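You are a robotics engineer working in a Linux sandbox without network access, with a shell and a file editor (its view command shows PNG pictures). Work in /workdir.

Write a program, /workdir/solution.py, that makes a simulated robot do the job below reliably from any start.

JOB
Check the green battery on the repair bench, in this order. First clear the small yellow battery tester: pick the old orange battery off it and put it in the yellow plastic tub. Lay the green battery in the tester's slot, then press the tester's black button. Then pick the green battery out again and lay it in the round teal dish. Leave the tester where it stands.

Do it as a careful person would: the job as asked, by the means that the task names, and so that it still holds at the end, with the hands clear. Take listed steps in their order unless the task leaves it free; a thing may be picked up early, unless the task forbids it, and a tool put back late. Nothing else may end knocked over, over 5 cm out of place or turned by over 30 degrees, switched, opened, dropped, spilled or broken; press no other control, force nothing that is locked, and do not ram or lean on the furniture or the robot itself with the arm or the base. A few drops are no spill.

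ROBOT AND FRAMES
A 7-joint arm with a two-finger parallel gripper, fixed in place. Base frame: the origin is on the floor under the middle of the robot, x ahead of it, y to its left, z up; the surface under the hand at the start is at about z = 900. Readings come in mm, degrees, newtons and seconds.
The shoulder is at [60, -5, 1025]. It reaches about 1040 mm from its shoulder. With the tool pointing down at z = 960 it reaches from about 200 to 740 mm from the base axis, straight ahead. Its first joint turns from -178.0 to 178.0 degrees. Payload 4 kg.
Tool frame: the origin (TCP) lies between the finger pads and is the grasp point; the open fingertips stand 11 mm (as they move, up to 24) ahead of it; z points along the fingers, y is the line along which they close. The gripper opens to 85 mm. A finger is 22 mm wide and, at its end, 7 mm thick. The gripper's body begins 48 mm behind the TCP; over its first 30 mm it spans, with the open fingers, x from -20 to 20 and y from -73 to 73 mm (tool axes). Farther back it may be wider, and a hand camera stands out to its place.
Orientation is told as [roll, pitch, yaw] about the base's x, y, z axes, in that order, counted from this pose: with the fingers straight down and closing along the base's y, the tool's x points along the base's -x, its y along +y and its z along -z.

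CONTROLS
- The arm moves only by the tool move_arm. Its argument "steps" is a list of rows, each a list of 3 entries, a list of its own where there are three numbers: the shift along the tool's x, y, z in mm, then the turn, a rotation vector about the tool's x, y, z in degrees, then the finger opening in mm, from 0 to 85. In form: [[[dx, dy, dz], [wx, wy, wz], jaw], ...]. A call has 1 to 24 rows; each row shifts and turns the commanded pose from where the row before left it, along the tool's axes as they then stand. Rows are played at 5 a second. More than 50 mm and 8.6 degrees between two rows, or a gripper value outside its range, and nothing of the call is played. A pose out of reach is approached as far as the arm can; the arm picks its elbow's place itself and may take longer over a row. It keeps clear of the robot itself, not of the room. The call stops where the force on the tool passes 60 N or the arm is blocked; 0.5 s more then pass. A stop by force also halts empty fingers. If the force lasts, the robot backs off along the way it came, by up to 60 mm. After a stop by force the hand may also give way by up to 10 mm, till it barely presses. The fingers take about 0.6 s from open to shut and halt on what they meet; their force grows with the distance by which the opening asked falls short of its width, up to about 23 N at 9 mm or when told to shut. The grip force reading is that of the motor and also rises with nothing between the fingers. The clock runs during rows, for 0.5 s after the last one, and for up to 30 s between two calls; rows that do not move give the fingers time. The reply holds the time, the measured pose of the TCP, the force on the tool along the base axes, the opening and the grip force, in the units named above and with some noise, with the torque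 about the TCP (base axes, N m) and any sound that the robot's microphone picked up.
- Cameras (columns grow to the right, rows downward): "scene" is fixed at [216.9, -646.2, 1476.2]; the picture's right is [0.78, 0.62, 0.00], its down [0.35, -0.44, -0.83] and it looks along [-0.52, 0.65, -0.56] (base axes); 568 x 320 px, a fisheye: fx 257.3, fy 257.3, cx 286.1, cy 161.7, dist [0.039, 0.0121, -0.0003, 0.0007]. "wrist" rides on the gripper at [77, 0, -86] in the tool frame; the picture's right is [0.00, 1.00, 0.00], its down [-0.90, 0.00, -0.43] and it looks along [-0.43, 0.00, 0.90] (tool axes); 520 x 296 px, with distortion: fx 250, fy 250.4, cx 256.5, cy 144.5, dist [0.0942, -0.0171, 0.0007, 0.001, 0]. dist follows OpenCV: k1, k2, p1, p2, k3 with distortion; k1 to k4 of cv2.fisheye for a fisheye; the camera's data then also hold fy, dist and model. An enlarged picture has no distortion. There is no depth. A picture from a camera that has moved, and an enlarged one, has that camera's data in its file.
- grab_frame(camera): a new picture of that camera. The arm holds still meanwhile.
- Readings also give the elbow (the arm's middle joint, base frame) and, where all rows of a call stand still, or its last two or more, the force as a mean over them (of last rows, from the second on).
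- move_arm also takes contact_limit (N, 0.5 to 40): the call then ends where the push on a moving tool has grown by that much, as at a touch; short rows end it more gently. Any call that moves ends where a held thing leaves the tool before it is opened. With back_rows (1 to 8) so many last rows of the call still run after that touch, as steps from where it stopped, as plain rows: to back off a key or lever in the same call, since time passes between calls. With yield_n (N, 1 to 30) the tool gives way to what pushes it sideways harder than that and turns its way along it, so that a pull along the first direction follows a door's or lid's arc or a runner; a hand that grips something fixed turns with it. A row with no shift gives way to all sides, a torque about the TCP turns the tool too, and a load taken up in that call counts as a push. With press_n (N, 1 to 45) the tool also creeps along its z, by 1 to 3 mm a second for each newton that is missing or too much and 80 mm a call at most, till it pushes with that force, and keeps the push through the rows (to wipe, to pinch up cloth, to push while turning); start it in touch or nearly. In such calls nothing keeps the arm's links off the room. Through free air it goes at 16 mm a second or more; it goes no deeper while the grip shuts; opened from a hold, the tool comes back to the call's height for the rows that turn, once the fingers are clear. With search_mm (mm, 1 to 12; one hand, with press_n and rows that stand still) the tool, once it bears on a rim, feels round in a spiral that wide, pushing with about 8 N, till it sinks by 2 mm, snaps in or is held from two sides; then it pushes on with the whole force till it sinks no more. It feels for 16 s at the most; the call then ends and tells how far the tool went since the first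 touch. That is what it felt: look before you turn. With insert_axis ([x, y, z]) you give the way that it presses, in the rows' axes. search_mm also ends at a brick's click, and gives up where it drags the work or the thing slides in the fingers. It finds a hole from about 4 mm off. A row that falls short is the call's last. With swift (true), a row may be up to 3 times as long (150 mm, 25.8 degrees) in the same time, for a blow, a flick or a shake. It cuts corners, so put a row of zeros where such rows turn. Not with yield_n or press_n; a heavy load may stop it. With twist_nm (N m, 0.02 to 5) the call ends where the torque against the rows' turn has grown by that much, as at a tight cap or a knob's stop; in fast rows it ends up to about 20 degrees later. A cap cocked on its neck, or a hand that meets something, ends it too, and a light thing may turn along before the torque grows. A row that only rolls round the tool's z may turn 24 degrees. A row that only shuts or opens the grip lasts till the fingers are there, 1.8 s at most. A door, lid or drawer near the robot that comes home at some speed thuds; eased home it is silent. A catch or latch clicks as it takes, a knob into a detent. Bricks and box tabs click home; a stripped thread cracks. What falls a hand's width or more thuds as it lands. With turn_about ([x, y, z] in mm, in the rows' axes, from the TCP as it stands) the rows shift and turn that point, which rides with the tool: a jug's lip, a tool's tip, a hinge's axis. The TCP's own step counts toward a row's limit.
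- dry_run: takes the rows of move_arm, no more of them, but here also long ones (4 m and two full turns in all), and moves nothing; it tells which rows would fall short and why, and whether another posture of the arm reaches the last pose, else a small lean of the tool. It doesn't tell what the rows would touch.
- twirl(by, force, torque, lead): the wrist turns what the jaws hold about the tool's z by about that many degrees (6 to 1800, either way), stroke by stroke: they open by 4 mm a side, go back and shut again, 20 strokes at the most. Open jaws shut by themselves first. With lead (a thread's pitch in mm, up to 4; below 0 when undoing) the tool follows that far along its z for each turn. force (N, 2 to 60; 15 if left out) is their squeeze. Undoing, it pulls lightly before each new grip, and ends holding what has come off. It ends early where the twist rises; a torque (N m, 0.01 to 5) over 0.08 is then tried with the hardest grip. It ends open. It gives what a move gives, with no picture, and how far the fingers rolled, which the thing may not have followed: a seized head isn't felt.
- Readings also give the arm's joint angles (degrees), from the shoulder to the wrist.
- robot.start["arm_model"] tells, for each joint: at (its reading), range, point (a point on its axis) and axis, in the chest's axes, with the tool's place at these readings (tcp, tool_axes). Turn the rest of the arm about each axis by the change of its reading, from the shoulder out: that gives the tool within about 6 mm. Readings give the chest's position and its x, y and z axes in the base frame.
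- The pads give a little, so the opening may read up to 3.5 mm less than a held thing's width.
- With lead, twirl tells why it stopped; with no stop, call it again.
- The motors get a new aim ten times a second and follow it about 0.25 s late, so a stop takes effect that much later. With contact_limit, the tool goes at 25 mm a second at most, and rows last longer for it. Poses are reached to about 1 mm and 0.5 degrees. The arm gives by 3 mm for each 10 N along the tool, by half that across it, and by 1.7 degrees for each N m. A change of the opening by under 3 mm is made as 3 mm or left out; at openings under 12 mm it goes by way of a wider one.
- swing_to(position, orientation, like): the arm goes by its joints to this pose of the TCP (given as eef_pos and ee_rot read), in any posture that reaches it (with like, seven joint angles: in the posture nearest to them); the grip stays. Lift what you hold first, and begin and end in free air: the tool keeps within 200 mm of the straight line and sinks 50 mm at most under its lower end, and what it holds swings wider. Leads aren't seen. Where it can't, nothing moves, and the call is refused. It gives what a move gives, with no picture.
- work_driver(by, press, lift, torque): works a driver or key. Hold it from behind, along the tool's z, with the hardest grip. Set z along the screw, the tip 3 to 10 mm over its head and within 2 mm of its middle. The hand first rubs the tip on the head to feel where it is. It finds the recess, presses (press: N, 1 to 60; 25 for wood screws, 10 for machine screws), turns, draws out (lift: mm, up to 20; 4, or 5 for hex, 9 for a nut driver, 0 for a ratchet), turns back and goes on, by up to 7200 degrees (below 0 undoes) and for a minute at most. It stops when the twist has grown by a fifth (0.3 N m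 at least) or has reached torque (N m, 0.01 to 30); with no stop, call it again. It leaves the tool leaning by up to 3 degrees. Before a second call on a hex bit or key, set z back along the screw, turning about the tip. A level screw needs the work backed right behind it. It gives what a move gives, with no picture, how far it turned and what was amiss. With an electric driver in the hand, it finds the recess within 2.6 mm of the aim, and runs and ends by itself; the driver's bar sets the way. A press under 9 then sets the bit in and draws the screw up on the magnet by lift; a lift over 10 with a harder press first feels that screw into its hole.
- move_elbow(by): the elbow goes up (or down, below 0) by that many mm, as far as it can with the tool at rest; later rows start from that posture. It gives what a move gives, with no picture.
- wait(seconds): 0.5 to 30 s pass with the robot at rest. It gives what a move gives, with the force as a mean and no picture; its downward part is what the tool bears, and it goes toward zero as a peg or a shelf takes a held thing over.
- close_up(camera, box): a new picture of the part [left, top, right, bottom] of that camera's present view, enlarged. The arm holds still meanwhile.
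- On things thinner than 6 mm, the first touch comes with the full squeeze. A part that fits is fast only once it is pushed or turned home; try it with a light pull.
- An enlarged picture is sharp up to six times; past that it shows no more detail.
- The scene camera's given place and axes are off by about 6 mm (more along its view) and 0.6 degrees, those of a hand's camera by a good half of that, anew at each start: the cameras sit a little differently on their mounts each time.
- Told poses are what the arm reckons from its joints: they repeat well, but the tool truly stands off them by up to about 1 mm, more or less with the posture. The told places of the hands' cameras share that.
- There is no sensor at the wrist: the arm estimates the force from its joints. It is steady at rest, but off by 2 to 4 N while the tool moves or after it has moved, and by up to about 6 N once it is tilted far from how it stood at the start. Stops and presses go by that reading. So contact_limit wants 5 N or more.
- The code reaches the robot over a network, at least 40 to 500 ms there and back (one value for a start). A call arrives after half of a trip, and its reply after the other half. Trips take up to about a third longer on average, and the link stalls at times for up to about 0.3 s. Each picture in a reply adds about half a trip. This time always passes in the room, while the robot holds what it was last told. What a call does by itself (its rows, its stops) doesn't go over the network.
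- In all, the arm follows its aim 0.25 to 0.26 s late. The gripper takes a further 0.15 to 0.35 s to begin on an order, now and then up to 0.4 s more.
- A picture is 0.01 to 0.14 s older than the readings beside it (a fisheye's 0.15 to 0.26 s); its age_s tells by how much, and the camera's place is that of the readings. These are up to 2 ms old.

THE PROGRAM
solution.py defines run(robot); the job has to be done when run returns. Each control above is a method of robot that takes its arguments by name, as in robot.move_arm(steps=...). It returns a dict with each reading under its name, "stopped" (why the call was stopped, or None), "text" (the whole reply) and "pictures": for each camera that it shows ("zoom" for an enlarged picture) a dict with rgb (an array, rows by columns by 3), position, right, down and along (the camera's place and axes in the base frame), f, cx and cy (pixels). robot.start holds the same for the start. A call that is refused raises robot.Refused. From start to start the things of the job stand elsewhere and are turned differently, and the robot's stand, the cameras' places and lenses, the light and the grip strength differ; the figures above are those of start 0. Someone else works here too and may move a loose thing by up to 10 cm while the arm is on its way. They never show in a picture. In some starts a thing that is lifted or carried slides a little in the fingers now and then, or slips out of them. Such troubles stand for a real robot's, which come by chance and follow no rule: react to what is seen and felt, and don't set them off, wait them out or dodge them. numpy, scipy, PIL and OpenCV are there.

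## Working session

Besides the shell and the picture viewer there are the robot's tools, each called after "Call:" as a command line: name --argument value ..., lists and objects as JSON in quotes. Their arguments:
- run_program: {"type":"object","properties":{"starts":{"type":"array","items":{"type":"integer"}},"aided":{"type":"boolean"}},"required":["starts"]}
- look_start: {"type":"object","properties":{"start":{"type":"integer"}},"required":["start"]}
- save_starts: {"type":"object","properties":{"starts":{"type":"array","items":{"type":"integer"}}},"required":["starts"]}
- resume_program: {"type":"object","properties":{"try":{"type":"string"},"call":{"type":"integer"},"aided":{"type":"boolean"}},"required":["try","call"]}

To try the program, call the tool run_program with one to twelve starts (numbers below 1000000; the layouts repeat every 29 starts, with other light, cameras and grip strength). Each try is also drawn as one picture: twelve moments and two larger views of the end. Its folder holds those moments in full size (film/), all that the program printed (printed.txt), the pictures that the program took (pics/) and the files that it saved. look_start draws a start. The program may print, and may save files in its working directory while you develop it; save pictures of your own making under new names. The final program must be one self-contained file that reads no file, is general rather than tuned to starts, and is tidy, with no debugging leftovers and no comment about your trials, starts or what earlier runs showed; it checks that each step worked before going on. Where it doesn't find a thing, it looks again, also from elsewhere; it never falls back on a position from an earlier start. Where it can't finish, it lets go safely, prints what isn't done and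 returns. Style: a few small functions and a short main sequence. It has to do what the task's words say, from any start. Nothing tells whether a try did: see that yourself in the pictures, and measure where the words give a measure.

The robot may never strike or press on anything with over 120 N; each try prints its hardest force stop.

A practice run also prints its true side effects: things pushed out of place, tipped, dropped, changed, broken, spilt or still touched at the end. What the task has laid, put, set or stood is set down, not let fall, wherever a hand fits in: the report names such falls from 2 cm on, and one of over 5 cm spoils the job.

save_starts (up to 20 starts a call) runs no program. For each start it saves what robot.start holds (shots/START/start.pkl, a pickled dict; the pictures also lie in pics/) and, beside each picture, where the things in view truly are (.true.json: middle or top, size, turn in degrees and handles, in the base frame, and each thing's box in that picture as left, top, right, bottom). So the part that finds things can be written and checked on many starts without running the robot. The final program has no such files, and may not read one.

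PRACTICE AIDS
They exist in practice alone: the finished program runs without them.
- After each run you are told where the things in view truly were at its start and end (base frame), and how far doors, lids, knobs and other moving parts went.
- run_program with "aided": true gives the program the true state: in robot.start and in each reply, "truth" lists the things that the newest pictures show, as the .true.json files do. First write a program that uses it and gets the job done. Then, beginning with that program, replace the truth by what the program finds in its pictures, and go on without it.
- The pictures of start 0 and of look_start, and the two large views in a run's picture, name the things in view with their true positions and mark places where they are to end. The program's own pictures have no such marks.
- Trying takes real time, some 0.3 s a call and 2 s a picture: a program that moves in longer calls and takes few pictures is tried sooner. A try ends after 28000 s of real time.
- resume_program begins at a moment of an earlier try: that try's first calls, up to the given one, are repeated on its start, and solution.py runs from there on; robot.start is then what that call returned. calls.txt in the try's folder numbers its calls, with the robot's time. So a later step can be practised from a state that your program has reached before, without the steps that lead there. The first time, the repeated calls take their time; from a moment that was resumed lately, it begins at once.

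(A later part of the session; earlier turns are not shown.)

```bash
cd /workdir; ls; ls dev runs; wc -l src/*; cat src/a_head.py src/c_arm.py
```

```text
__pycache__
dev
pics
runs
shots
solution.py
src
start0
dev:
base.py
build.sh
col.py
ds.py
e1.py
e2.py
e3.py
e4.py
ed.py
exp1.py
fixlib.py
geo.py
kin.py
l.sh
lib.py
m.png
m1.png
m_scene0.png
m_scene1.png
m_scene2.png
m_wrist0.png
m_wrist1.png
m_wrist2.png
mont.py
p.sh
pry.py
pry2.py
pry3.py
s.sh
sum.py
t1.py
t10.py
t2.py
t3.py
t4.py
t5.py
t6.py
t7.py
t8.py
t9.py

runs:
003_start4
004_start10
005_start10
006_start10
007_start10
008_start10
009_start10
010_start10
011_start1
011_start12
011_start13
011_start16
011_start20
011_start22
011_start26
011_start4
011_start7
011_start9
012_start10
013_start10
014_start1
014_start10
014_start16
014_start9
015_start0
015_start11
015_start14
015_start15
015_start17
015_start2
015_start3
015_start5
015_start6
015_start8
016_start0
016_start15
016_start18
016_start19
016_start5
016_start6
017_start18
017_start6
018_start18
018_start6
  130 src/a_head.py
  306 src/b_see.py
  135 src/c_arm.py
  358 src/d_job.py
   59 src/z_dev.py
  988 total
"""Check the green battery: clear the tester, try the battery in it, lay the battery in the dish.

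Everything is found with the hand camera. Lengths are in mm, angles in degrees and places in the
base frame, unless told otherwise.
"""
from collections import namedtuple

import cv2
import numpy as np
from scipy.optimize import least_squares
from scipy.spatial.transform import Rotation

X, Y, Z = np.eye(3)
BENCH = 900.0
ATTEMPTS = 7

# The robot.
SHOULDER = np.array([60.0, -5.0, 1025.0])
WRIST_BACK = 310.0          # from the TCP back to the wrist
WRIST_REACH = 728.0         # from the shoulder to the wrist
FINGERTIP = 23.3            # ahead of the TCP when the fingers are nearly shut
FINGER_HALF_WIDTH = 11.0
GRIP_DEPTH = 18.4           # of a held battery's middle, ahead of the TCP
JAW_OPEN = 24.0
EASY_YAW = -90.0            # the hand's turn wherever the work asks for no other

# Heights of the TCP.
SURVEY_Z = BENCH + 300      # over everything on the bench
HOVER_Z = BENCH + 100       # over the tub's rim
CARRY_Z = BENCH + 72        # over the tester and the dish

# Places from which the bench is searched. That high up, the hand keeps in front of the shelf.
STATIONS = [np.array([x, y, SURVEY_Z]) for x, y in
            ((330, 300), (330, 520), (330, -40), (330, 140), (260, 640), (380, 420), (300, -200))]

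# A battery.
RADIUS = 7.15
HALF_LENGTH = 25.25
HALF_SLEEVE = 24.2
NUB_CONTRAST = 0.27         # an end that looks more uneven than this is the plus end

# The tester, from the middle of its slot: x away from the button, y towards the minus end.
DECK = BENCH + 22
WALL_TOP = BENCH + 32
SEAT = np.array([0.0, 0.0, BENCH + 32])
PLUS_CONTACT = np.array([0.0, -24.7, BENCH + 32])
WALL_EDGE = np.array([-12.0, 0.0, WALL_TOP])
BODY = np.array([-30.0, 0.0, DECK])
BUTTON = np.array([-66.6, 0.0, BENCH + 28.0])
BUTTON_TOP = BENCH + 29
LAMPS = np.array([[-27.2, y, DECK + 1.6] for y in (30.0, 17.0, 6.0, -5.0, -16.0)])
LABELS = np.array([[0.0, y, DECK + 1.6] for y in (35.5, -35.5)])
PRY_STROKES = (15, 22, 28)  # how far the hand tips, stroke by stroke, to raise a battery out of the slot

# What a thing looks like from above: its colour, the height, half sizes and corner radius of its
# outline, the width of the band around it that has another colour, and the grain of the search.
Look = namedtuple("Look", "name colour z half corner band step")
TESTER = Look("tester", "yellow", DECK - 6, (55, 42), 8, 30, 3.0)
TUB = Look("tub", "yellow", BENCH + 60, (98, 68), 22, 35, 3.0)
DISH = Look("dish", "teal", BENCH + 20, (69, 69), 69, 25, 2.0)
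GREEN = Look("green battery", "green", BENCH + 10, (23, 6), 2, 20, 1.5)
ORANGE = Look("orange battery", "orange", DECK + 4, (23, 6), 2, 20, 1.5)
KNOB = Look("button", "grey", BUTTON[2], (11.5, 11.5), 11.5, 7, 0.5)
WOOD = np.array([1.29, 1.0, 0.61])      # the bench's colour in white light

Hit = namedtuple("Hit", "place yaw score")
Cell = namedtuple("Cell", "centre axis")


class Setback(Exception):
    """Something did not work; the step starts over with a fresh look."""


def require(condition, trouble):
    if not condition:
        raise Setback(trouble)


# ---------------------------------------------------------------- geometry

def turn(axis, degrees):
    return Rotation.from_rotvec(np.multiply(axis, degrees), degrees=True).as_matrix()


def upright(yaw):
    """Tool axes with the fingers straight down; the camera then stands towards yaw + 180."""
    return turn(Z, yaw) @ np.diag([-1.0, 1.0, -1.0])


def heading(vector):
    return np.degrees(np.arctan2(vector[1], vector[0]))


def wrapped(degrees):
    return (degrees + 180) % 360 - 180


def at_height(place, z):
    return np.array([place[0], place[1], z])


def apart(a, b):
    return np.hypot(a[0] - b[0], a[1] - b[1])


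def on_tester(tester, points):
    """Base-frame places of points that are given on the tester, whose pose is (x, y, yaw)."""
    return points @ turn(Z, tester[2]).T + [tester[0], tester[1], 0]


def from_tester(tester, point):
    return (point - [tester[0], tester[1], 0]) @ turn(Z, tester[2])


def swung(place, axes, pivot, rotation):
    """A tool pose after a rotation about a pivot."""
    return pivot + rotation @ (place - pivot), rotation @ axes


def wrist_angle(place, yaw):
    """The last joint's angle with the upright tool at this place and yaw."""
    return wrapped(180 - heading(place - SHOULDER) + yaw)


def grid(centre, reach, step):
    """A level square of points around centre; x runs along its columns and y along its rows."""
    ticks = np.arange(-round(reach / step), round(reach / step) + 1) * step
    x, y = np.meshgrid(ticks, ticks)
    return np.dstack([x, y, 0 * x]) + centre


# ---------------------------------------------------------------- the arm

class Arm:
    """The robot's controls in base-frame terms, and what has been seen so far in this run."""

    def __init__(self, robot):
        self.robot = robot
        self.places = {}        # where each thing was last seen
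        self.tester = None      # its pose (x, y, yaw)
        self.holding = None     # the look of the battery in the fingers
        self.clicked = False
        self.jaw = 85.0
        self.read(robot.start)
        self.aim, self.aim_axes = self.place, self.axes
        self.optics = Optics(robot.start["pictures"]["wrist"], self.place, self.axes)
        self.full_view = View(robot.start["pictures"]["wrist"], self.optics, self.opening)

    def read(self, reply):
        self.place = np.array(reply["eef_pos"], float)
        self.axes = Rotation.from_euler("xyz", reply["ee_rot"], degrees=True).as_matrix() @ upright(0)
        self.opening = reply["opening"]
        self.joints = reply["joint angles"]
        self.clicked = self.clicked or "click" in reply["text"]

    def yaw(self):
        return heading(self.axes[:, 1]) - 90

    def adopt_pose(self, share=1.0):
        """Draws the pose that the next rows count from towards the measured one."""
        spin = Rotation.from_matrix(self.aim_axes.T @ self.axes).as_rotvec(degrees=True)
        self.aim = self.aim + share * (self.place - self.aim)
        self.aim_axes = self.aim_axes @ turn(spin, share)

    def follow(self, poses, step=45.0, rest=1, **options):
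        """Moves through poses, each (place, axes), in rows of at most step. True if a touch ended it."""
        rows = []
        for place, axes in poses:
            shift = place - self.aim
            spin = Rotation.from_matrix(self.aim_axes.T @ axes).as_rotvec(degrees=True)
            count = int(max(np.linalg.norm(shift) / step, np.linalg.norm(spin) / 8)) + 1
            for _ in range(count):
                rows.append([(shift @ self.aim_axes / count).tolist(), (spin / count).tolist(), self.jaw])
                self.aim_axes = self.aim_axes @ turn(spin, 1 / count)
            self.aim = place
        rows += [[[0, 0, 0], [0, 0, 0], self.jaw]] * rest
        for first in range(0, len(rows), 24):
            reply = self.robot.move_arm(steps=rows[first:first + 24], **options)
            self.read(reply)
            if reply["stopped"] or "out of reach" in reply["text"]:
                self.adopt_pose()
            if self.holding and (self.opening < 9 or "left the tool" in (reply["stopped"] or "")):
                name, self.holding = self.holding.name, None
                self.places[name] = self.place
                raise Setback(f"the {name} slipped out of the fingers")
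            if reply["stopped"]:
                require("contact_limit" in options, f"the arm was stopped: {reply['stopped']}")
                return True
        return False

    def shift(self, by, step=45.0):
        self.follow([(self.aim + by, self.aim_axes)], step)

    def fingers(self, opening):
        self.jaw = float(opening)
        self.follow([], rest=3)

    def touch_down(self, z, force=7.0):
        """Sinks straight down to z, or until the hand really bears on something. True if it does."""
        for _ in range(4):
            before = self.place[2]
            if not self.follow([(at_height(self.aim, z), self.aim_axes)], 1.5, contact_limit=force):
                return False
            if before - self.place[2] < 1.0:
                break
        return True

    def in_reach(self, place, axes, pivot):
        """The pose, leant back about pivot as far as it takes to reach it and keep off the shelf."""
        limit = np.inf if self.tester is None else self.tester[0] + 15
        back = turn(Z, heading(pivot - SHOULDER)) @ -Y
        for lean in range(35):
            leant = swung(place, axes, pivot, turn(back, lean))
            wrist = leant[0] - WRIST_BACK * leant[1][:, 2]
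            if np.linalg.norm(wrist - SHOULDER) < WRIST_REACH and wrist[0] < limit:
                break
        return leant

    def travel(self, place, yaw, pivot=None):
        """Goes through free air: up first, and turning the way that the wrist has room for."""
        start, start_yaw = self.place, self.yaw()
        wrist = self.joints[6] + wrapped(wrist_angle(start, start_yaw) - self.joints[6])
        sweep = wrist_angle(place, yaw) - wrist + heading(place - SHOULDER) - heading(start - SHOULDER)
        route = []
        if start[2] < min(place[2], HOVER_Z) - 3:
            start = at_height(start, min(place[2], HOVER_Z))
            route.append(self.in_reach(start, self.axes, start))
        legs = int(abs(sweep) / 64) + 1
        for share in np.arange(1, legs) / legs:
            between = start + share * (place - start)
            route.append(self.in_reach(between, upright(start_yaw + share * sweep), between))
        self.follow(route + [self.in_reach(place, upright(yaw), place if pivot is None else pivot)], rest=3)
        if np.linalg.norm(self.place - self.aim) > 1:
            self.follow([], rest=4)
        self.adopt_pose(0.3 if np.linalg.norm(self.place - self.aim) < 2 else 1.0)

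    def settle(self, place, axes):
        """Goes to a pose nearby, and makes sure that the hand is there."""
        self.follow([(place, axes)], 15.0, rest=3)
        if np.linalg.norm(self.place - place) > 1:
            self.adopt_pose(0.7)
            self.follow([(place, axes)], rest=2)
        require(np.linalg.norm(self.place - place) < 2.5, "the arm can't get to the place")

    def unwind(self):
        """Swings to the first station, into the posture with the elbow up."""
        place = STATIONS[0]
        posture = [heading(place - SHOULDER), 10, 0, 80, 0, 90, wrist_angle(place, EASY_YAW)]
        self.read(self.robot.swing_to(position=place.tolist(), orientation=[0, 0, EASY_YAW],
                                      like=[float(angle) for angle in posture]))
        self.aim, self.aim_axes = place, upright(EASY_YAW)

    def view(self, centre=None, half=None):
        """A picture from the hand camera: all of it, or enlarged to half mm around a place."""
        if centre is None:
            picture = self.robot.grab_frame(camera="wrist")["pictures"]["wrist"]
        else:
            box = self.full_view.box_around((centre - self.place) @ self.axes, half)
            picture = self.robot.close_up(camera="wrist", box=box)["pictures"]["zoom"]
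        return View(picture, self.optics, self.opening)

    def hover(self, target, yaw, z=HOVER_Z, side=0.0):
        """Goes to where the camera has a clear view of target."""
        self.travel(at_height(target, z) + upright(yaw) @ [-15, side, 0], yaw, target)
```

```bash
cd /workdir; cat src/d_job.py
```

```text
# ---------------------------------------------------------------- finding things

def overlook(arm, place):
    """A picture from high up, with place in the clear part of it."""
    if abs(arm.joints[2]) > 100 or abs(arm.joints[4]) > 60:
        arm.travel(STATIONS[0], EASY_YAW)
        arm.unwind()
    arm.travel(np.array([np.clip(place[0], 260, 380), place[1] + 20, SURVEY_Z]), EASY_YAW)
    return arm.view()


def note_things(arm, view):
    """Remembers roughly where the things not yet seen stand, to know where to look first."""
    for look in (TESTER, TUB, DISH, GREEN, ORANGE):
        if look.name not in arm.places:
            hit = locate(view, look, view.hand, 330)
            if hit.score > 0.5:
                arm.places[look.name] = hit.place


def find(arm, look):
    """Searches from high up, first where the thing was last seen, until it shows whole."""
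    last = arm.places.get(look.name)
    places = STATIONS if last is None else [last] + sorted(STATIONS, key=lambda place: apart(place, last))
    for place in places:
        for _ in range(3):
            view = overlook(arm, place)
            note_things(arm, view)
            hit = locate(view, look, place, 330)
            if hit.score > 0.4 and apart(hit.place, place) < 25:
                arm.places[look.name] = hit.place
                return hit
            if hit.score < 0.15 or apart(hit.place, place) < 25:
                break
            place = hit.place
    raise Setback(f"the {look.name} is nowhere to be seen")


def grip_yaw(place, yaw):
    """Of the hand's two turns along a battery, the one that the wrist does more easily."""
    return min((yaw, yaw + 180), key=lambda option: abs(wrist_angle(place, option)))


def measure(arm, look, hit):
    """Measures a lying battery from two close pictures, and stays over it."""
    for _ in range(3):
        yaw = grip_yaw(hit.place, hit.yaw)
        inward = np.sign((STATIONS[0] - hit.place) @ upright(yaw)[:, 1]) or 1.0
        arm.hover(hit.place, yaw, side=55 * inward)
        aside = arm.view()
        first = locate(aside, look, hit.place, 120)
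        require(first.score > 0.3, f"the {look.name} is no longer where it was")
        arm.places[look.name] = first.place
        arm.hover(first.place, grip_yaw(first.place, first.yaw))
        above = arm.view(first.place, 48)
        hit = locate(above, look, first.place, 45)
        if hit.score > 0.3:
            cell, share = fit_lying([aside, above], look, [first, hit])
            if share > 0.75 and BENCH + 4 < cell.centre[2] < BENCH + 50:
                return cell
        else:
            hit = first
    raise Setback(f"the {look.name} can't be made out from close by")


def sight_tester(arm):
    """Updates the tester's pose from where the hand is."""
    pose = fit_tester(arm.view(on_tester(arm.tester, BODY), 62), on_tester(arm.tester, BODY))
    if pose is None:
        pose = fit_tester(arm.view(), on_tester(arm.tester, BODY))
    if pose is not None:
        arm.tester = pose
    return pose is not None


def visit_tester(arm, yaw=EASY_YAW, z=HOVER_Z, over=BODY):
    """Goes over a point of the tester, with yaw counted from the tester's, and measures its pose anew."""
    arm.hover(on_tester(arm.tester, over), arm.tester[2] + yaw, z)
    if sight_tester(arm):
        return
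    arm.tester = np.r_[(find(arm, TESTER).place - turn(Z, arm.tester[2]) @ BODY)[:2], arm.tester[2]]
    for other in (EASY_YAW, -180, -270):
        arm.hover(on_tester(arm.tester, BODY), other)
        if sight_tester(arm):
            return arm.hover(on_tester(arm.tester, over), arm.tester[2] + yaw, z)
    raise Setback("the tester's lamps and button can't be made out")


def in_slot(tester, cell, highest):
    x, y, z = from_tester(tester, cell.centre)
    return abs(x) < 11 and abs(y) < 15 and DECK < z < highest and abs(cell.axis @ turn(Z, tester[2]) @ Y) > 0.85


# ---------------------------------------------------------------- handling a battery

def shut_on(arm, look):
    arm.fingers(0)
    require(11 < arm.opening < 16.5, f"the fingers did not close on the {look.name}")
    arm.holding = look


def let_go(arm, opening=JAW_OPEN):
    arm.holding = None
    arm.fingers(opening)


def pick(arm, look, cell):
    """Grips a battery that lies free. Gives its pose in the tool frame."""
    centre = at_height(cell.centre, max(cell.centre[2], BENCH + RADIUS))
    from_button = centre - on_tester(arm.tester, BUTTON)
    grip = centre + cell.axis * np.sign(from_button @ cell.axis) * (5 if np.linalg.norm(from_button) < 40 else 0)
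    place, axes = arm.in_reach(grip + GRIP_DEPTH * Z, upright(grip_yaw(grip, heading(cell.axis))), grip)
    arm.jaw = JAW_OPEN
    arm.settle(*arm.in_reach(place + 22 * Z, axes, grip))
    arm.follow([(place + 16 * Z, axes)])
    arm.touch_down(place[2])
    require(arm.place[2] < place[2] + 3.5, f"the fingers don't get down beside the {look.name}")
    shut_on(arm, look)
    return Cell((centre - arm.place) @ arm.axes * [1, 0, 1], cell.axis @ arm.axes)


def pry_out(arm, look):
    """Works a battery out of the slot. Gives its pose in the tool frame.

    The spring holds it harder than the tester weighs. So the fingers stand on the slot's walls and
    tip over one wall's edge, which raises the battery while it keeps the tester down.
    """
    frame = turn(Z, arm.tester[2])
    standing = on_tester(arm.tester, at_height(SEAT, WALL_TOP + FINGERTIP))
    axes = upright(arm.tester[2] + EASY_YAW)
    for stroke, angle in enumerate(PRY_STROKES):
        arm.jaw = 20.0
        arm.settle(standing + 13 * Z, axes)
        arm.touch_down(standing[2] - 6)
        require(abs(arm.place[2] - standing[2]) < 3.5, "the fingers don't stand on the slot's walls")
        arm.shift(-3.5 * Z)
        shut_on(arm, look)
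        pivot = at_height(on_tester(arm.tester, WALL_EDGE), arm.aim[2] - FINGERTIP)
        arm.follow([swung(arm.aim, arm.aim_axes, pivot, turn(frame @ -Y, tipped))
                    for tipped in np.linspace(0, angle, 13)[1:]])
        if stroke < len(PRY_STROKES) - 1:
            let_go(arm, 19)
            arm.shift(4 * Z - 12 * arm.aim_axes[:, 2])
    arm.shift(14 * Z, 1.5)
    return Cell(np.array([0, 0, GRIP_DEPTH]), X)


def take(arm, look, cell):
    """Takes a battery from wherever it lies. Gives its pose in the tool frame."""
    if cell.centre[2] > DECK:
        sight_tester(arm)
    if not in_slot(arm.tester, cell, WALL_TOP + 20):
        return pick(arm, look, cell)
    visit_tester(arm)
    hold = pry_out(arm, look) if cell.centre[2] < WALL_TOP + 6 else pick(arm, look, cell)
    arm.hover(on_tester(arm.tester, SEAT), arm.yaw(), CARRY_Z)
    require(sight_tester(arm), f"the tester may have come up with the {look.name}")
    return hold


def see_held(arm, look, hold):
    """Measures how the battery now sits in the fingers. Gives that and its near end's contrast."""
    view = arm.view(arm.place + arm.axes @ (hold.centre + 7 * X), 33)
    hold, share = fit_held(view, look, hold)
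    require(share > 0.55, f"the {look.name} sits askew in the fingers")
    return hold, end_contrast(view, Cell(view.hand + view.axes @ hold.centre, view.axes @ hold.axis))


def set_down(arm):
    """Lowers the battery until it bears on what is under it, lets go and rises."""
    height = arm.place[2]
    arm.touch_down(BENCH + FINGERTIP - 3)
    let_go(arm)
    arm.travel(at_height(arm.place, max(height, HOVER_Z)), arm.yaw())


def carry_over(arm, vessel, z):
    """Brings the hand over the middle of the tub or dish, wherever that stands by now."""
    for _ in range(5):
        place = arm.places[vessel.name]
        arm.travel(at_height(place, z), EASY_YAW)
        hit = locate(arm.view(), vessel, place, 130)
        if hit.score < 0.2:
            find(arm, vessel)
        elif hit.score > 0.45 and apart(hit.place, place) < 12:
            return
        else:
            arm.places[vessel.name] = hit.place
    raise Setback(f"the {vessel.name} doesn't show under the hand")


def slot_pose(tester, hold, tilt, gap, rise):
    """The tool pose with the battery tilted nub down, and the nub gap short of the plus contact.

    It lies rise over the lowest pose that the slot's walls and floor allow.
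    """
    axes = upright(tester[2] + 90 * np.sign(hold.axis[0]))
    axes = turn(turn(Z, tester[2]) @ X, tilt + np.degrees(np.arcsin((axes @ hold.axis)[2]))) @ axes
    nub = axes @ (hold.centre + HALF_LENGTH * hold.axis)
    lowest = max(WALL_TOP + np.abs(axes[2]) @ [FINGER_HALF_WIDTH, 0, FINGERTIP], SEAT[2] - nub[2])
    return at_height(on_tester(tester, PLUS_CONTACT + gap * Y) - nub, lowest + rise), axes


def bring_to_slot(arm, hold):
    """Carries the battery over the slot, plus to plus. Gives its pose, with the axis towards its nub."""
    contrasts, yaw = [], None
    for _ in range(4):
        hold, contrast = see_held(arm, GREEN, hold)
        contrasts.append(contrast)
        nub_side = 1 if np.mean(np.log(contrasts)) > np.log(NUB_CONTRAST) else -1
        if yaw == 90 * nub_side:
            return Cell(hold.centre, hold.axis * np.sign(hold.axis[0]) * nub_side)
        yaw = 90 * nub_side
        visit_tester(arm, yaw, CARRY_Z, SEAT)
    raise Setback("the green battery's plus end can't be told from its minus end")


def insert(arm, hold):
    """Sets the plus end against its contact, then lowers the minus end down the spring."""
    arm.settle(*slot_pose(arm.tester, hold, tilt=20, gap=3.5, rise=13))
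    way = ((20, 3.5, 1), (19, -1, 1), (13, -1.5, 1), (5, -1.5, 0), (4, -1.5, -1.5))
    arm.follow([slot_pose(arm.tester, hold, tilt, gap, rise) for tilt, gap, rise in way], 1.5)
    let_go(arm, 20)
    arm.shift(20 * Z)


def push_home(arm):
    """Pushes the battery down with the shut fingers. Tells whether it reached the slot's floor."""
    seated = on_tester(arm.tester, SEAT + (RADIUS + FINGERTIP) * Z)
    arm.jaw = 0.0
    arm.settle(seated + 16 * Z, upright(arm.yaw()))
    for force in (8, 16, 28):
        arm.touch_down(seated[2] - force / 1.5, force)
        depth = arm.place[2] - seated[2]
        if depth < 1:
            break
    arm.shift(16 * Z)
    arm.jaw = JAW_OPEN
    return abs(depth) < 2


# ---------------------------------------------------------------- the steps of the job

def get_ready(arm):
    """Finds the tester, and from pictures of it corrects where the camera sits on the hand."""
    arm.unwind()
    arm.fingers(JAW_OPEN)
    arm.optics.wood = arm.view().bench_colour()
    body = find(arm, TESTER).place
    views = []
    for yaw, z in ((-90, HOVER_Z + 65), (-90, HOVER_Z), (-270, HOVER_Z), (-180, HOVER_Z)):
        arm.hover(body, yaw, z)
        views.append(arm.view(body, 68))
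    require(fit_mount(arm.optics, views, body), "the pictures of the tester don't agree")
    arm.tester = fit_tester(views[-1], body)
    require(arm.tester is not None, "the tester's lamps and button can't be made out")
    return True


def lies_in(arm, look, vessel):
    """Looks into the tub or dish. Tells whether the battery lies there."""
    hit = find(arm, vessel)
    middle = at_height(hit.place, vessel.z - 10)
    view = arm.view(middle, 90)
    points = grid(middle, max(vessel.half), 1.0)
    inside = edge_distance(vessel, (points - middle) @ turn(Z, hit.yaw)) < -10
    return np.sum(view.sample(view.shade(look.colour), points)[inside] > 0.5) > 100


def put_in(arm, look, vessel, z):
    """Done if the battery lies in the tub or dish; else it is fetched and laid there."""
    if lies_in(arm, look, vessel):
        return True
    take(arm, look, measure(arm, look, find(arm, look)))
    carry_over(arm, vessel, z)
    arm.places[look.name] = arm.place
    set_down(arm)
    return False


def clear_tester(arm):
    return put_in(arm, ORANGE, TUB, HOVER_Z - 3)


def load_tester(arm):
    """Fetches the green battery and lays it in the slot, plus to plus. Tells whether it is seated."""
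    hold = take(arm, GREEN, measure(arm, GREEN, find(arm, GREEN)))
    arm.shift(max(BENCH + 42 - arm.aim[2], 0) * Z)
    insert(arm, bring_to_slot(arm, hold))
    arm.places[GREEN.name] = on_tester(arm.tester, SEAT)
    return push_home(arm) and is_seated(arm)


def is_seated(arm):
    cell = measure(arm, GREEN._replace(z=SEAT[2] + 3), Hit(on_tester(arm.tester, SEAT), arm.tester[2] + 90, 1))
    visit_tester(arm)
    return in_slot(arm.tester, cell, SEAT[2] + 4)


def press_button(arm):
    """Presses the button with the shut fingers, no harder than it takes. Tells whether it went down."""
    visit_tester(arm)
    top = on_tester(arm.tester, at_height(BUTTON, BUTTON_TOP + FINGERTIP))
    arm.jaw = 0.0
    arm.settle(top + 10 * Z, upright(arm.tester[2] + EASY_YAW))
    arm.clicked = False
    for force in (10, 20, 32, 40):
        arm.touch_down(top[2] - 3 - force / 1.5, force)
        pressed = arm.clicked or arm.place[2] < top[2] - 2.5
        if pressed:
            break
    arm.follow([(arm.aim - 5 * Z, arm.aim_axes)], 1.5, rest=5)
    arm.shift(20 * Z)
    arm.jaw = JAW_OPEN
    return pressed


def unload_tester(arm):
    return put_in(arm, GREEN, DISH, CARRY_Z)


def recover(arm):
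    """Sets down whatever is in the fingers and gets the hand clear."""
    try:
        if arm.holding:
            arm.places[arm.holding.name] = arm.place
            set_down(arm)
        arm.fingers(JAW_OPEN)
        arm.travel(at_height(arm.place, max(arm.place[2], HOVER_Z)), arm.yaw())
    except (Setback, arm.robot.Refused) as trouble:
        print(f"While backing off, {trouble}.")


def accomplish(arm, step):
    """Repeats a step until it finds its own work done."""
    for _ in range(ATTEMPTS):
        try:
            if step(arm):
                return True
        except (Setback, arm.robot.Refused) as trouble:
            print(f"Looking again: {trouble}.")
            recover(arm)
    return False


def run(robot):
    arm = Arm(robot)
    steps = [(get_ready, "find the tester"),
             (clear_tester, "put the orange battery in the tub"),
             (load_tester, "lay the green battery in the slot"),
             (press_button, "press the button"),
             (unload_tester, "lay the green battery in the dish")]
    for index, (step, _) in enumerate(steps):
        if not accomplish(arm, step):
            print("Not done: " + "; ".join(name for _, name in steps[index:]) + ".")
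            return
    print("Done.")
```

```bash
cd /workdir; cat src/b_see.py
```

```text
# ---------------------------------------------------------------- pictures

def told_pose(picture):
    return np.array(picture["position"], float), np.array([picture[k] for k in ("right", "down", "along")]).T


class Optics:
    """What is learnt about the hand camera during a run."""

    def __init__(self, picture, hand, axes):
        told, told_axes = told_pose(picture)
        self.seat = (told - hand) @ axes        # its told place and axes in the tool frame
        self.seat_axes = axes.T @ told_axes
        self.mount = np.zeros(6)                # its true shift and turn from there, in its own axes
        self.wood = None                        # the bench's colour, against which all colours are judged


class View:
    """One picture, with its geometry and the pose of the hand that it was taken from."""

    def __init__(self, picture, optics, opening):
        self.optics, self.opening = optics, opening
        self.rgb = picture["rgb"].astype(np.float32)
        self.told, self.told_axes = told_pose(picture)
        self.axes = self.told_axes @ optics.seat_axes.T
        self.hand = self.told - self.axes @ optics.seat
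        self.focal = np.array([picture["f"], picture.get("fy", picture["f"])])
        self.middle = np.array([picture["cx"], picture["cy"]])
        self.lens = np.array(picture.get("dist", np.zeros(5)), float)

    def camera(self):
        mount = self.optics.mount
        return self.told + self.told_axes @ mount[:3], self.told_axes @ turn(mount[3:], 1)

    def pixels(self, points):
        """Where points show; those far outside the field of view get negative pixels."""
        place, axes = self.camera()
        local = (points - place) @ axes
        flat = local[..., :2] / np.maximum(local[..., 2:], 1e-3)
        r2 = np.sum(flat ** 2, axis=-1, keepdims=True)
        k1, k2, p1, p2, k3 = self.lens
        shear = np.array([p2, p1])
        bent = flat * (1 + r2 * (k1 + r2 * (k2 + r2 * k3)) + 2 * flat @ shear[:, None]) + r2 * shear
        return np.where(r2 < 2.2, bent * self.focal + self.middle, -99)

    def sample(self, image, points):
        """The image's values at a 2-d array of points, nan outside the picture."""
        pixels = self.pixels(points).astype(np.float32)
        return cv2.remap(image, pixels, None, cv2.INTER_LINEAR, borderValue=np.nan)

    def box_around(self, point, half):
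        """The part of the picture that shows half mm around a point, which is given in the tool frame."""
        size = np.array(self.rgb.shape[1::-1])
        reach = size * min(half * self.focal[1] / np.linalg.norm(point - self.optics.seat) / size[1], 0.5)
        middle = np.clip(self.pixels(self.hand + self.axes @ point), reach, size - reach)
        return np.r_[middle - reach, middle + reach].round().astype(int).tolist()

    def bench_colour(self):
        """The commonest colour on the bench beyond the hand."""
        colours = self.sample(self.rgb, grid(at_height(self.hand + 130 * X, BENCH), 130, 4.0)).reshape(-1, 3)
        colours = colours[colours.sum(axis=1) > 30]
        for _ in range(2):
            tints = colours / colours.sum(axis=1, keepdims=True)
            oddness = np.linalg.norm(tints - np.median(tints, axis=0), axis=1)
            colours = colours[oddness <= np.percentile(oddness, 70)]
        return np.median(colours, axis=0)

    def channels(self):
        """Red, green and blue as they would be in white light."""
        smooth = cv2.GaussianBlur(self.rgb, (0, 0), 0.7 if self.lens.any() else 1.2)
        return cv2.split((smooth / self.optics.wood * WOOD).astype(np.float32))

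    def yellowness(self):
        _, g, b = self.channels()
        return g - b

    def shade(self, colour):
        """How surely each pixel has this colour, from 0 to 1."""
        r, g, b = self.channels()
        across, along = np.sqrt(0.75) * (g - b), r - (g + b) / 2
        hue = np.degrees(np.arctan2(across, along)) % 360
        strength = np.hypot(across, along) / (np.max([r, g, b], axis=0) + 0.05)
        redness = r / (g + 0.02)
        margins = {
            "orange": ((30 - hue) / 8 + (redness - 1.55) * 2.5 - 0.2, (hue - 8) / 8, (strength - 0.25) * 8),
            "yellow": ((hue - 39.5) / 5, (82 - hue) / 10, (0.8 * g - b - 0.28) * 8),
            "green": ((hue - 68) / 30, (140 - hue) / 20, (strength - 0.2) * 6),
            "teal": ((hue - 161.5) / 5, (200 - hue) / 20, (strength - 0.12) * 10),
            "grey": ((0.3 - strength) * 4,),
        }[colour]
        return np.clip(0.5 + np.min(margins, axis=0), 0, 1).astype(np.float32)

    def behind_hand(self):
        """The pixels that the fingers, and what they hold, may cover."""
        side = self.opening / 2
        corners = np.array([[x, s * (side + w), z] for s in (-1, 1) for x, w, z in
                            ((16, 12, 28), (16, 26, -15), (-5, 45, -45), (-40, 30, 0))])
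        outline = cv2.convexHull(self.pixels(self.hand + corners @ self.axes.T).astype(np.int32))
        return cv2.fillConvexPoly(np.zeros(self.rgb.shape[:2], np.uint8), outline, 1) > 0


def filled(shade):
    """The shade with its patches made whole and convex, in spite of print, lamps and glare."""
    patches = cv2.morphologyEx((shade > 0.5).astype(np.uint8), cv2.MORPH_OPEN, np.ones((3, 3)))
    solid = np.zeros_like(shade)
    for outline in cv2.findContours(patches, cv2.RETR_EXTERNAL, cv2.CHAIN_APPROX_SIMPLE)[0]:
        cv2.fillConvexPoly(solid, cv2.convexHull(outline), 1.0)
    return np.maximum(shade, cv2.erode(solid, np.ones((3, 3))))


def edge_distance(look, points):
    """How far points, given in a thing's own axes, lie outside its outline; negative inside it."""
    beyond = np.abs(points[..., :2]) - look.half + look.corner
    return np.linalg.norm(beyond.clip(0), axis=-1) + beyond.max(axis=-1).clip(max=0) - look.corner


def stencils(look, yaw):
    """Averaging weights over a thing's outline and over the band around it."""
    distance = edge_distance(look, grid(np.zeros(3), np.hypot(*look.half) + look.band, look.step) @ turn(Z, yaw))
    inside = (distance <= 0).astype(np.float32)
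    around = ((distance > 0.2 * look.band) & (distance < look.band)).astype(np.float32)
    return inside / inside.sum(), around / around.sum()


def locate(view, look, near, within):
    """The best match of a thing's outline around a place; a whole, clean one scores 1."""
    shade = view.shade(look.colour)
    if look.half[1] > 2 * RADIUS:
        shade = filled(shade)
    _, labels, sizes, _ = cv2.connectedComponentsWithStats((shade > 0.5).astype(np.uint8))
    largest = 16 * np.prod(look.half) * (view.focal[0] / (view.told[2] - look.z)) ** 2
    shade[sizes[labels, cv2.CC_STAT_AREA] > largest] = 0
    evidence = np.where(view.behind_hand() & (shade < 0.5), 0, 2 * shade - 1).astype(np.float32)
    points = grid(at_height(near, look.z), within + np.hypot(*look.half) + look.band, look.step)
    plan = view.sample(evidence, points)
    spill = np.nan_to_num(3 * plan.clip(0), nan=0.3)
    best = Hit(near, 0.0, -1.0)
    for yaw in np.arange(0, 180, 180 if look.corner == look.half[0] else 5):
        inside, around = stencils(look, yaw)
        scores = (cv2.matchTemplate(np.nan_to_num(plan), inside, cv2.TM_CCORR)
                  - cv2.matchTemplate(spill, around, cv2.TM_CCORR))
        if scores.max() > best.score:
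            rows, columns = np.nonzero(scores > scores.max() - 0.004)
            middle = np.argmin(np.hypot(rows - rows.mean(), columns - columns.mean()))
            edge = len(inside) // 2
            best = Hit(points[rows[middle] + edge, columns[middle] + edge], yaw, scores.max())
    return best


# ---------------------------------------------------------------- the tester

def spot(view, image, guess, radius):
    """The pixel in the middle of a round dark spot near guess, or None where there is no clean one."""
    points = grid(guess, radius + 3.2, radius / 20)
    patch = view.sample(image, points)
    offsets = np.linalg.norm(points - guess, axis=-1)
    if np.isnan(patch).any():
        return None
    dark, light = np.median(patch[offsets < radius / 2]), np.median(patch[offsets > radius + 1])
    blots = filled((patch < (dark + light) / 2).astype(np.float32)).astype(np.uint8)
    labels = cv2.connectedComponents(blots, connectivity=4)[1]
    blot = points[(labels == labels[len(labels) // 2, len(labels) // 2]) & (blots > 0)]
    if dark > light / 2 or not 0.65 < len(blot) / (400 * np.pi) < 1.35:
        return None
    narrow, wide = np.sqrt(np.linalg.eigvalsh(np.cov(blot[:, :2].T)))
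    return view.pixels(blot.mean(axis=0)) if wide < 1.16 * narrow else None


def guess_tester(view, near):
    """A rough pose of the tester: its button, and the turn about it that fits lamps and labels."""
    knob = locate(view, KNOB, near, 70)
    if knob.score < 0.15:
        return None
    poses = [np.r_[(knob.place - turn(Z, yaw) @ BUTTON)[:2], yaw] for yaw in np.arange(-180, 180.0)]
    marks, bare = (np.nan_to_num(view.sample(view.yellowness(), np.array([on_tester(p, points) for p in poses])))
                   for points in (np.vstack([LAMPS, LABELS]), np.vstack([LAMPS - 5.5 * Y, LAMPS + 7 * X])))
    return poses[np.argmax(bare.mean(axis=1) - marks.mean(axis=1))]


def tester_marks(view, pose):
    """The button and the lamps that show near their places, as (view, place on the tester, pixel)."""
    marks = [(view, BUTTON, spot(view, 1 - view.shade("grey"), on_tester(pose, BUTTON), 12.0))]
    marks += [(view, lamp, spot(view, view.yellowness(), on_tester(pose, lamp), 3.3)) for lamp in LAMPS]
    return [mark for mark in marks if mark[2] is not None]


def misfit(pose, marks):
    """By how many mm each mark was seen off its place on a tester that stands at pose."""
    errors = []
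    for view, point, pixel in marks:
        place = on_tester(pose, point)
        errors.append((view.pixels(place) - pixel) / view.focal * np.linalg.norm(place - view.told))
    return np.concatenate(errors)


def fit_tester(view, near):
    """The tester's pose (x, y, yaw) from one picture, or None."""
    pose = guess_tester(view, near)
    marks = [] if pose is None else tester_marks(view, pose)
    if len(marks) < 4:
        return None
    fit = least_squares(misfit, pose, args=(marks,), loss="soft_l1", f_scale=0.2)
    return fit.x if np.percentile(np.abs(fit.fun), 80) < 0.6 else None


def fit_mount(optics, views, near):
    """Corrects the camera's mount until all pictures of the tester agree; tells whether they do."""
    def errors(values):
        optics.mount = values[3:]
        return np.r_[misfit(values[:3], marks), 0.1 * values[3:] / [4, 4, 4, 0.4, 0.4, 0.4]]

    guesses = [(view, guess_tester(view, near)) for view in views]
    guesses = [(view, pose) for view, pose in guesses if pose is not None]
    for _ in range(2):
        marks = [mark for view, pose in guesses for mark in tester_marks(view, pose)]
        if len(marks) < 3 * len(views):
            break
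        fit = least_squares(errors, np.r_[guesses[0][1], optics.mount], loss="soft_l1", f_scale=0.2)
        guesses = [(view, fit.x[:3]) for view in views]
    else:
        if np.percentile(np.abs(errors(fit.x)), 90) < 0.5:
            return True
    optics.mount = np.zeros(6)
    return False


# ---------------------------------------------------------------- a battery

def rays_near(view, colour, cell):
    """Sight lines to a patch around a battery, with how much of its colour each one met."""
    eye = view.camera()[0]
    sight = (cell.centre - eye) / np.linalg.norm(cell.centre - eye)
    side = np.cross(sight, cell.axis)
    along, across = np.meshgrid(np.arange(-40, 40, 0.6), np.arange(-15, 15, 0.5))
    points = cell.centre + along[..., None] * cell.axis + across[..., None] * side / np.linalg.norm(side)
    seen = view.sample(view.shade(colour), points)
    rays = points[~np.isnan(seen)] - eye
    return eye, rays / np.linalg.norm(rays, axis=1, keepdims=True), seen[~np.isnan(seen)]


def sleeve_cover(cell, radius, eye, rays, blur):
    """How far each sight line is covered by the battery's coloured sleeve, from 0 to 1."""
    start = eye - cell.centre
    climb = rays @ cell.axis
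    spread = 1 - climb ** 2
    flat_start = start - (start @ cell.axis) * cell.axis
    nearest = -(rays @ flat_start) / spread
    miss = np.sqrt(np.maximum(flat_start @ flat_start - nearest ** 2 * spread, 1e-6))
    entry = nearest - np.sqrt((np.maximum(radius ** 2 - miss ** 2, 0) + 0.5) / spread)
    along = start @ cell.axis + entry * climb
    return (1 + np.tanh((radius - miss) / blur)) * (1 + np.tanh((HALF_SLEEVE - np.abs(along)) / blur)) / 4


def fit_cell(views, colour, build, values, leeway):
    """Fits a battery, made by build(values), to pictures. Gives it with the share that agrees."""
    first = np.r_[values, RADIUS]
    leeway = np.r_[leeway, 0.2]
    values = first
    for blur in (2.0, 0.8, 0.45):
        sights = [rays_near(view, colour, build(values[:-1])) for view in views]

        def errors(trial):
            gaps = [sleeve_cover(build(trial[:-1]), trial[-1], eye, rays, blur) - seen
                    for eye, rays, seen in sights]
            return np.concatenate(gaps + [(trial - first) / leeway])

        values = least_squares(errors, values, x_scale=1.0, max_nfev=25, ftol=1e-4).x
    cell, shares = build(values[:-1]), []
    for eye, rays, seen in sights:
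        cover = sleeve_cover(cell, values[-1], eye, rays, blur)
        shares.append(np.minimum(cover, seen).sum() / max(np.maximum(cover, seen).sum(), 1500))
    return cell, min(shares)


def fit_lying(views, look, hits):
    """A battery at rest, from two pictures and where it was located in each."""
    def build(v):
        return Cell(v[:3], turn(Z, v[3]) @ turn(Y, v[4]) @ X)

    def gaps(centre):
        seen = [(view.pixels(centre) - view.pixels(hit.place)) / view.focal for view, hit in zip(views, hits)]
        return np.concatenate(seen) * 100

    centre = least_squares(gaps, hits[-1].place, bounds=(hits[-1].place - 40, hits[-1].place + 40)).x
    return fit_cell(views, look.colour, build, np.r_[centre, hits[-1].yaw, 0], [20, 20, 20, 20, 2])


def fit_held(view, look, hold):
    """A battery between the pads, from one picture; hold and the result are in the tool frame."""
    def build(v):
        return Cell(view.hand + view.axes @ (hold.centre + v[:3]), view.axes @ turn(Y, v[3]) @ hold.axis)

    cell, share = fit_cell([view], look.colour, build, np.zeros(4), [10, 1, 1, 2])
    return Cell((cell.centre - view.hand) @ view.axes, cell.axis @ view.axes), share


def end_contrast(view, cell):
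    """How uneven the end that faces the camera looks: the minus end is plain, the plus end has a nub."""
    outward = cell.axis * np.sign((view.told - cell.centre) @ cell.axis)
    side = np.cross(Z, outward) / np.linalg.norm(np.cross(Z, outward))
    across, down = np.meshgrid(np.arange(-2.4, 2.5, 0.3), np.arange(-2, 4, 0.3))
    points = cell.centre + 24.6 * outward + across[..., None] * side + down[..., None] * np.cross(outward, side)
    face = np.nan_to_num(view.sample(cv2.GaussianBlur(view.rgb, (0, 0), 1.2), points))
    low, high = np.percentile(face, [7, 93], axis=(0, 1))
    return ((high - low).max() + 0.1) / (high.max() + 0.1)
```

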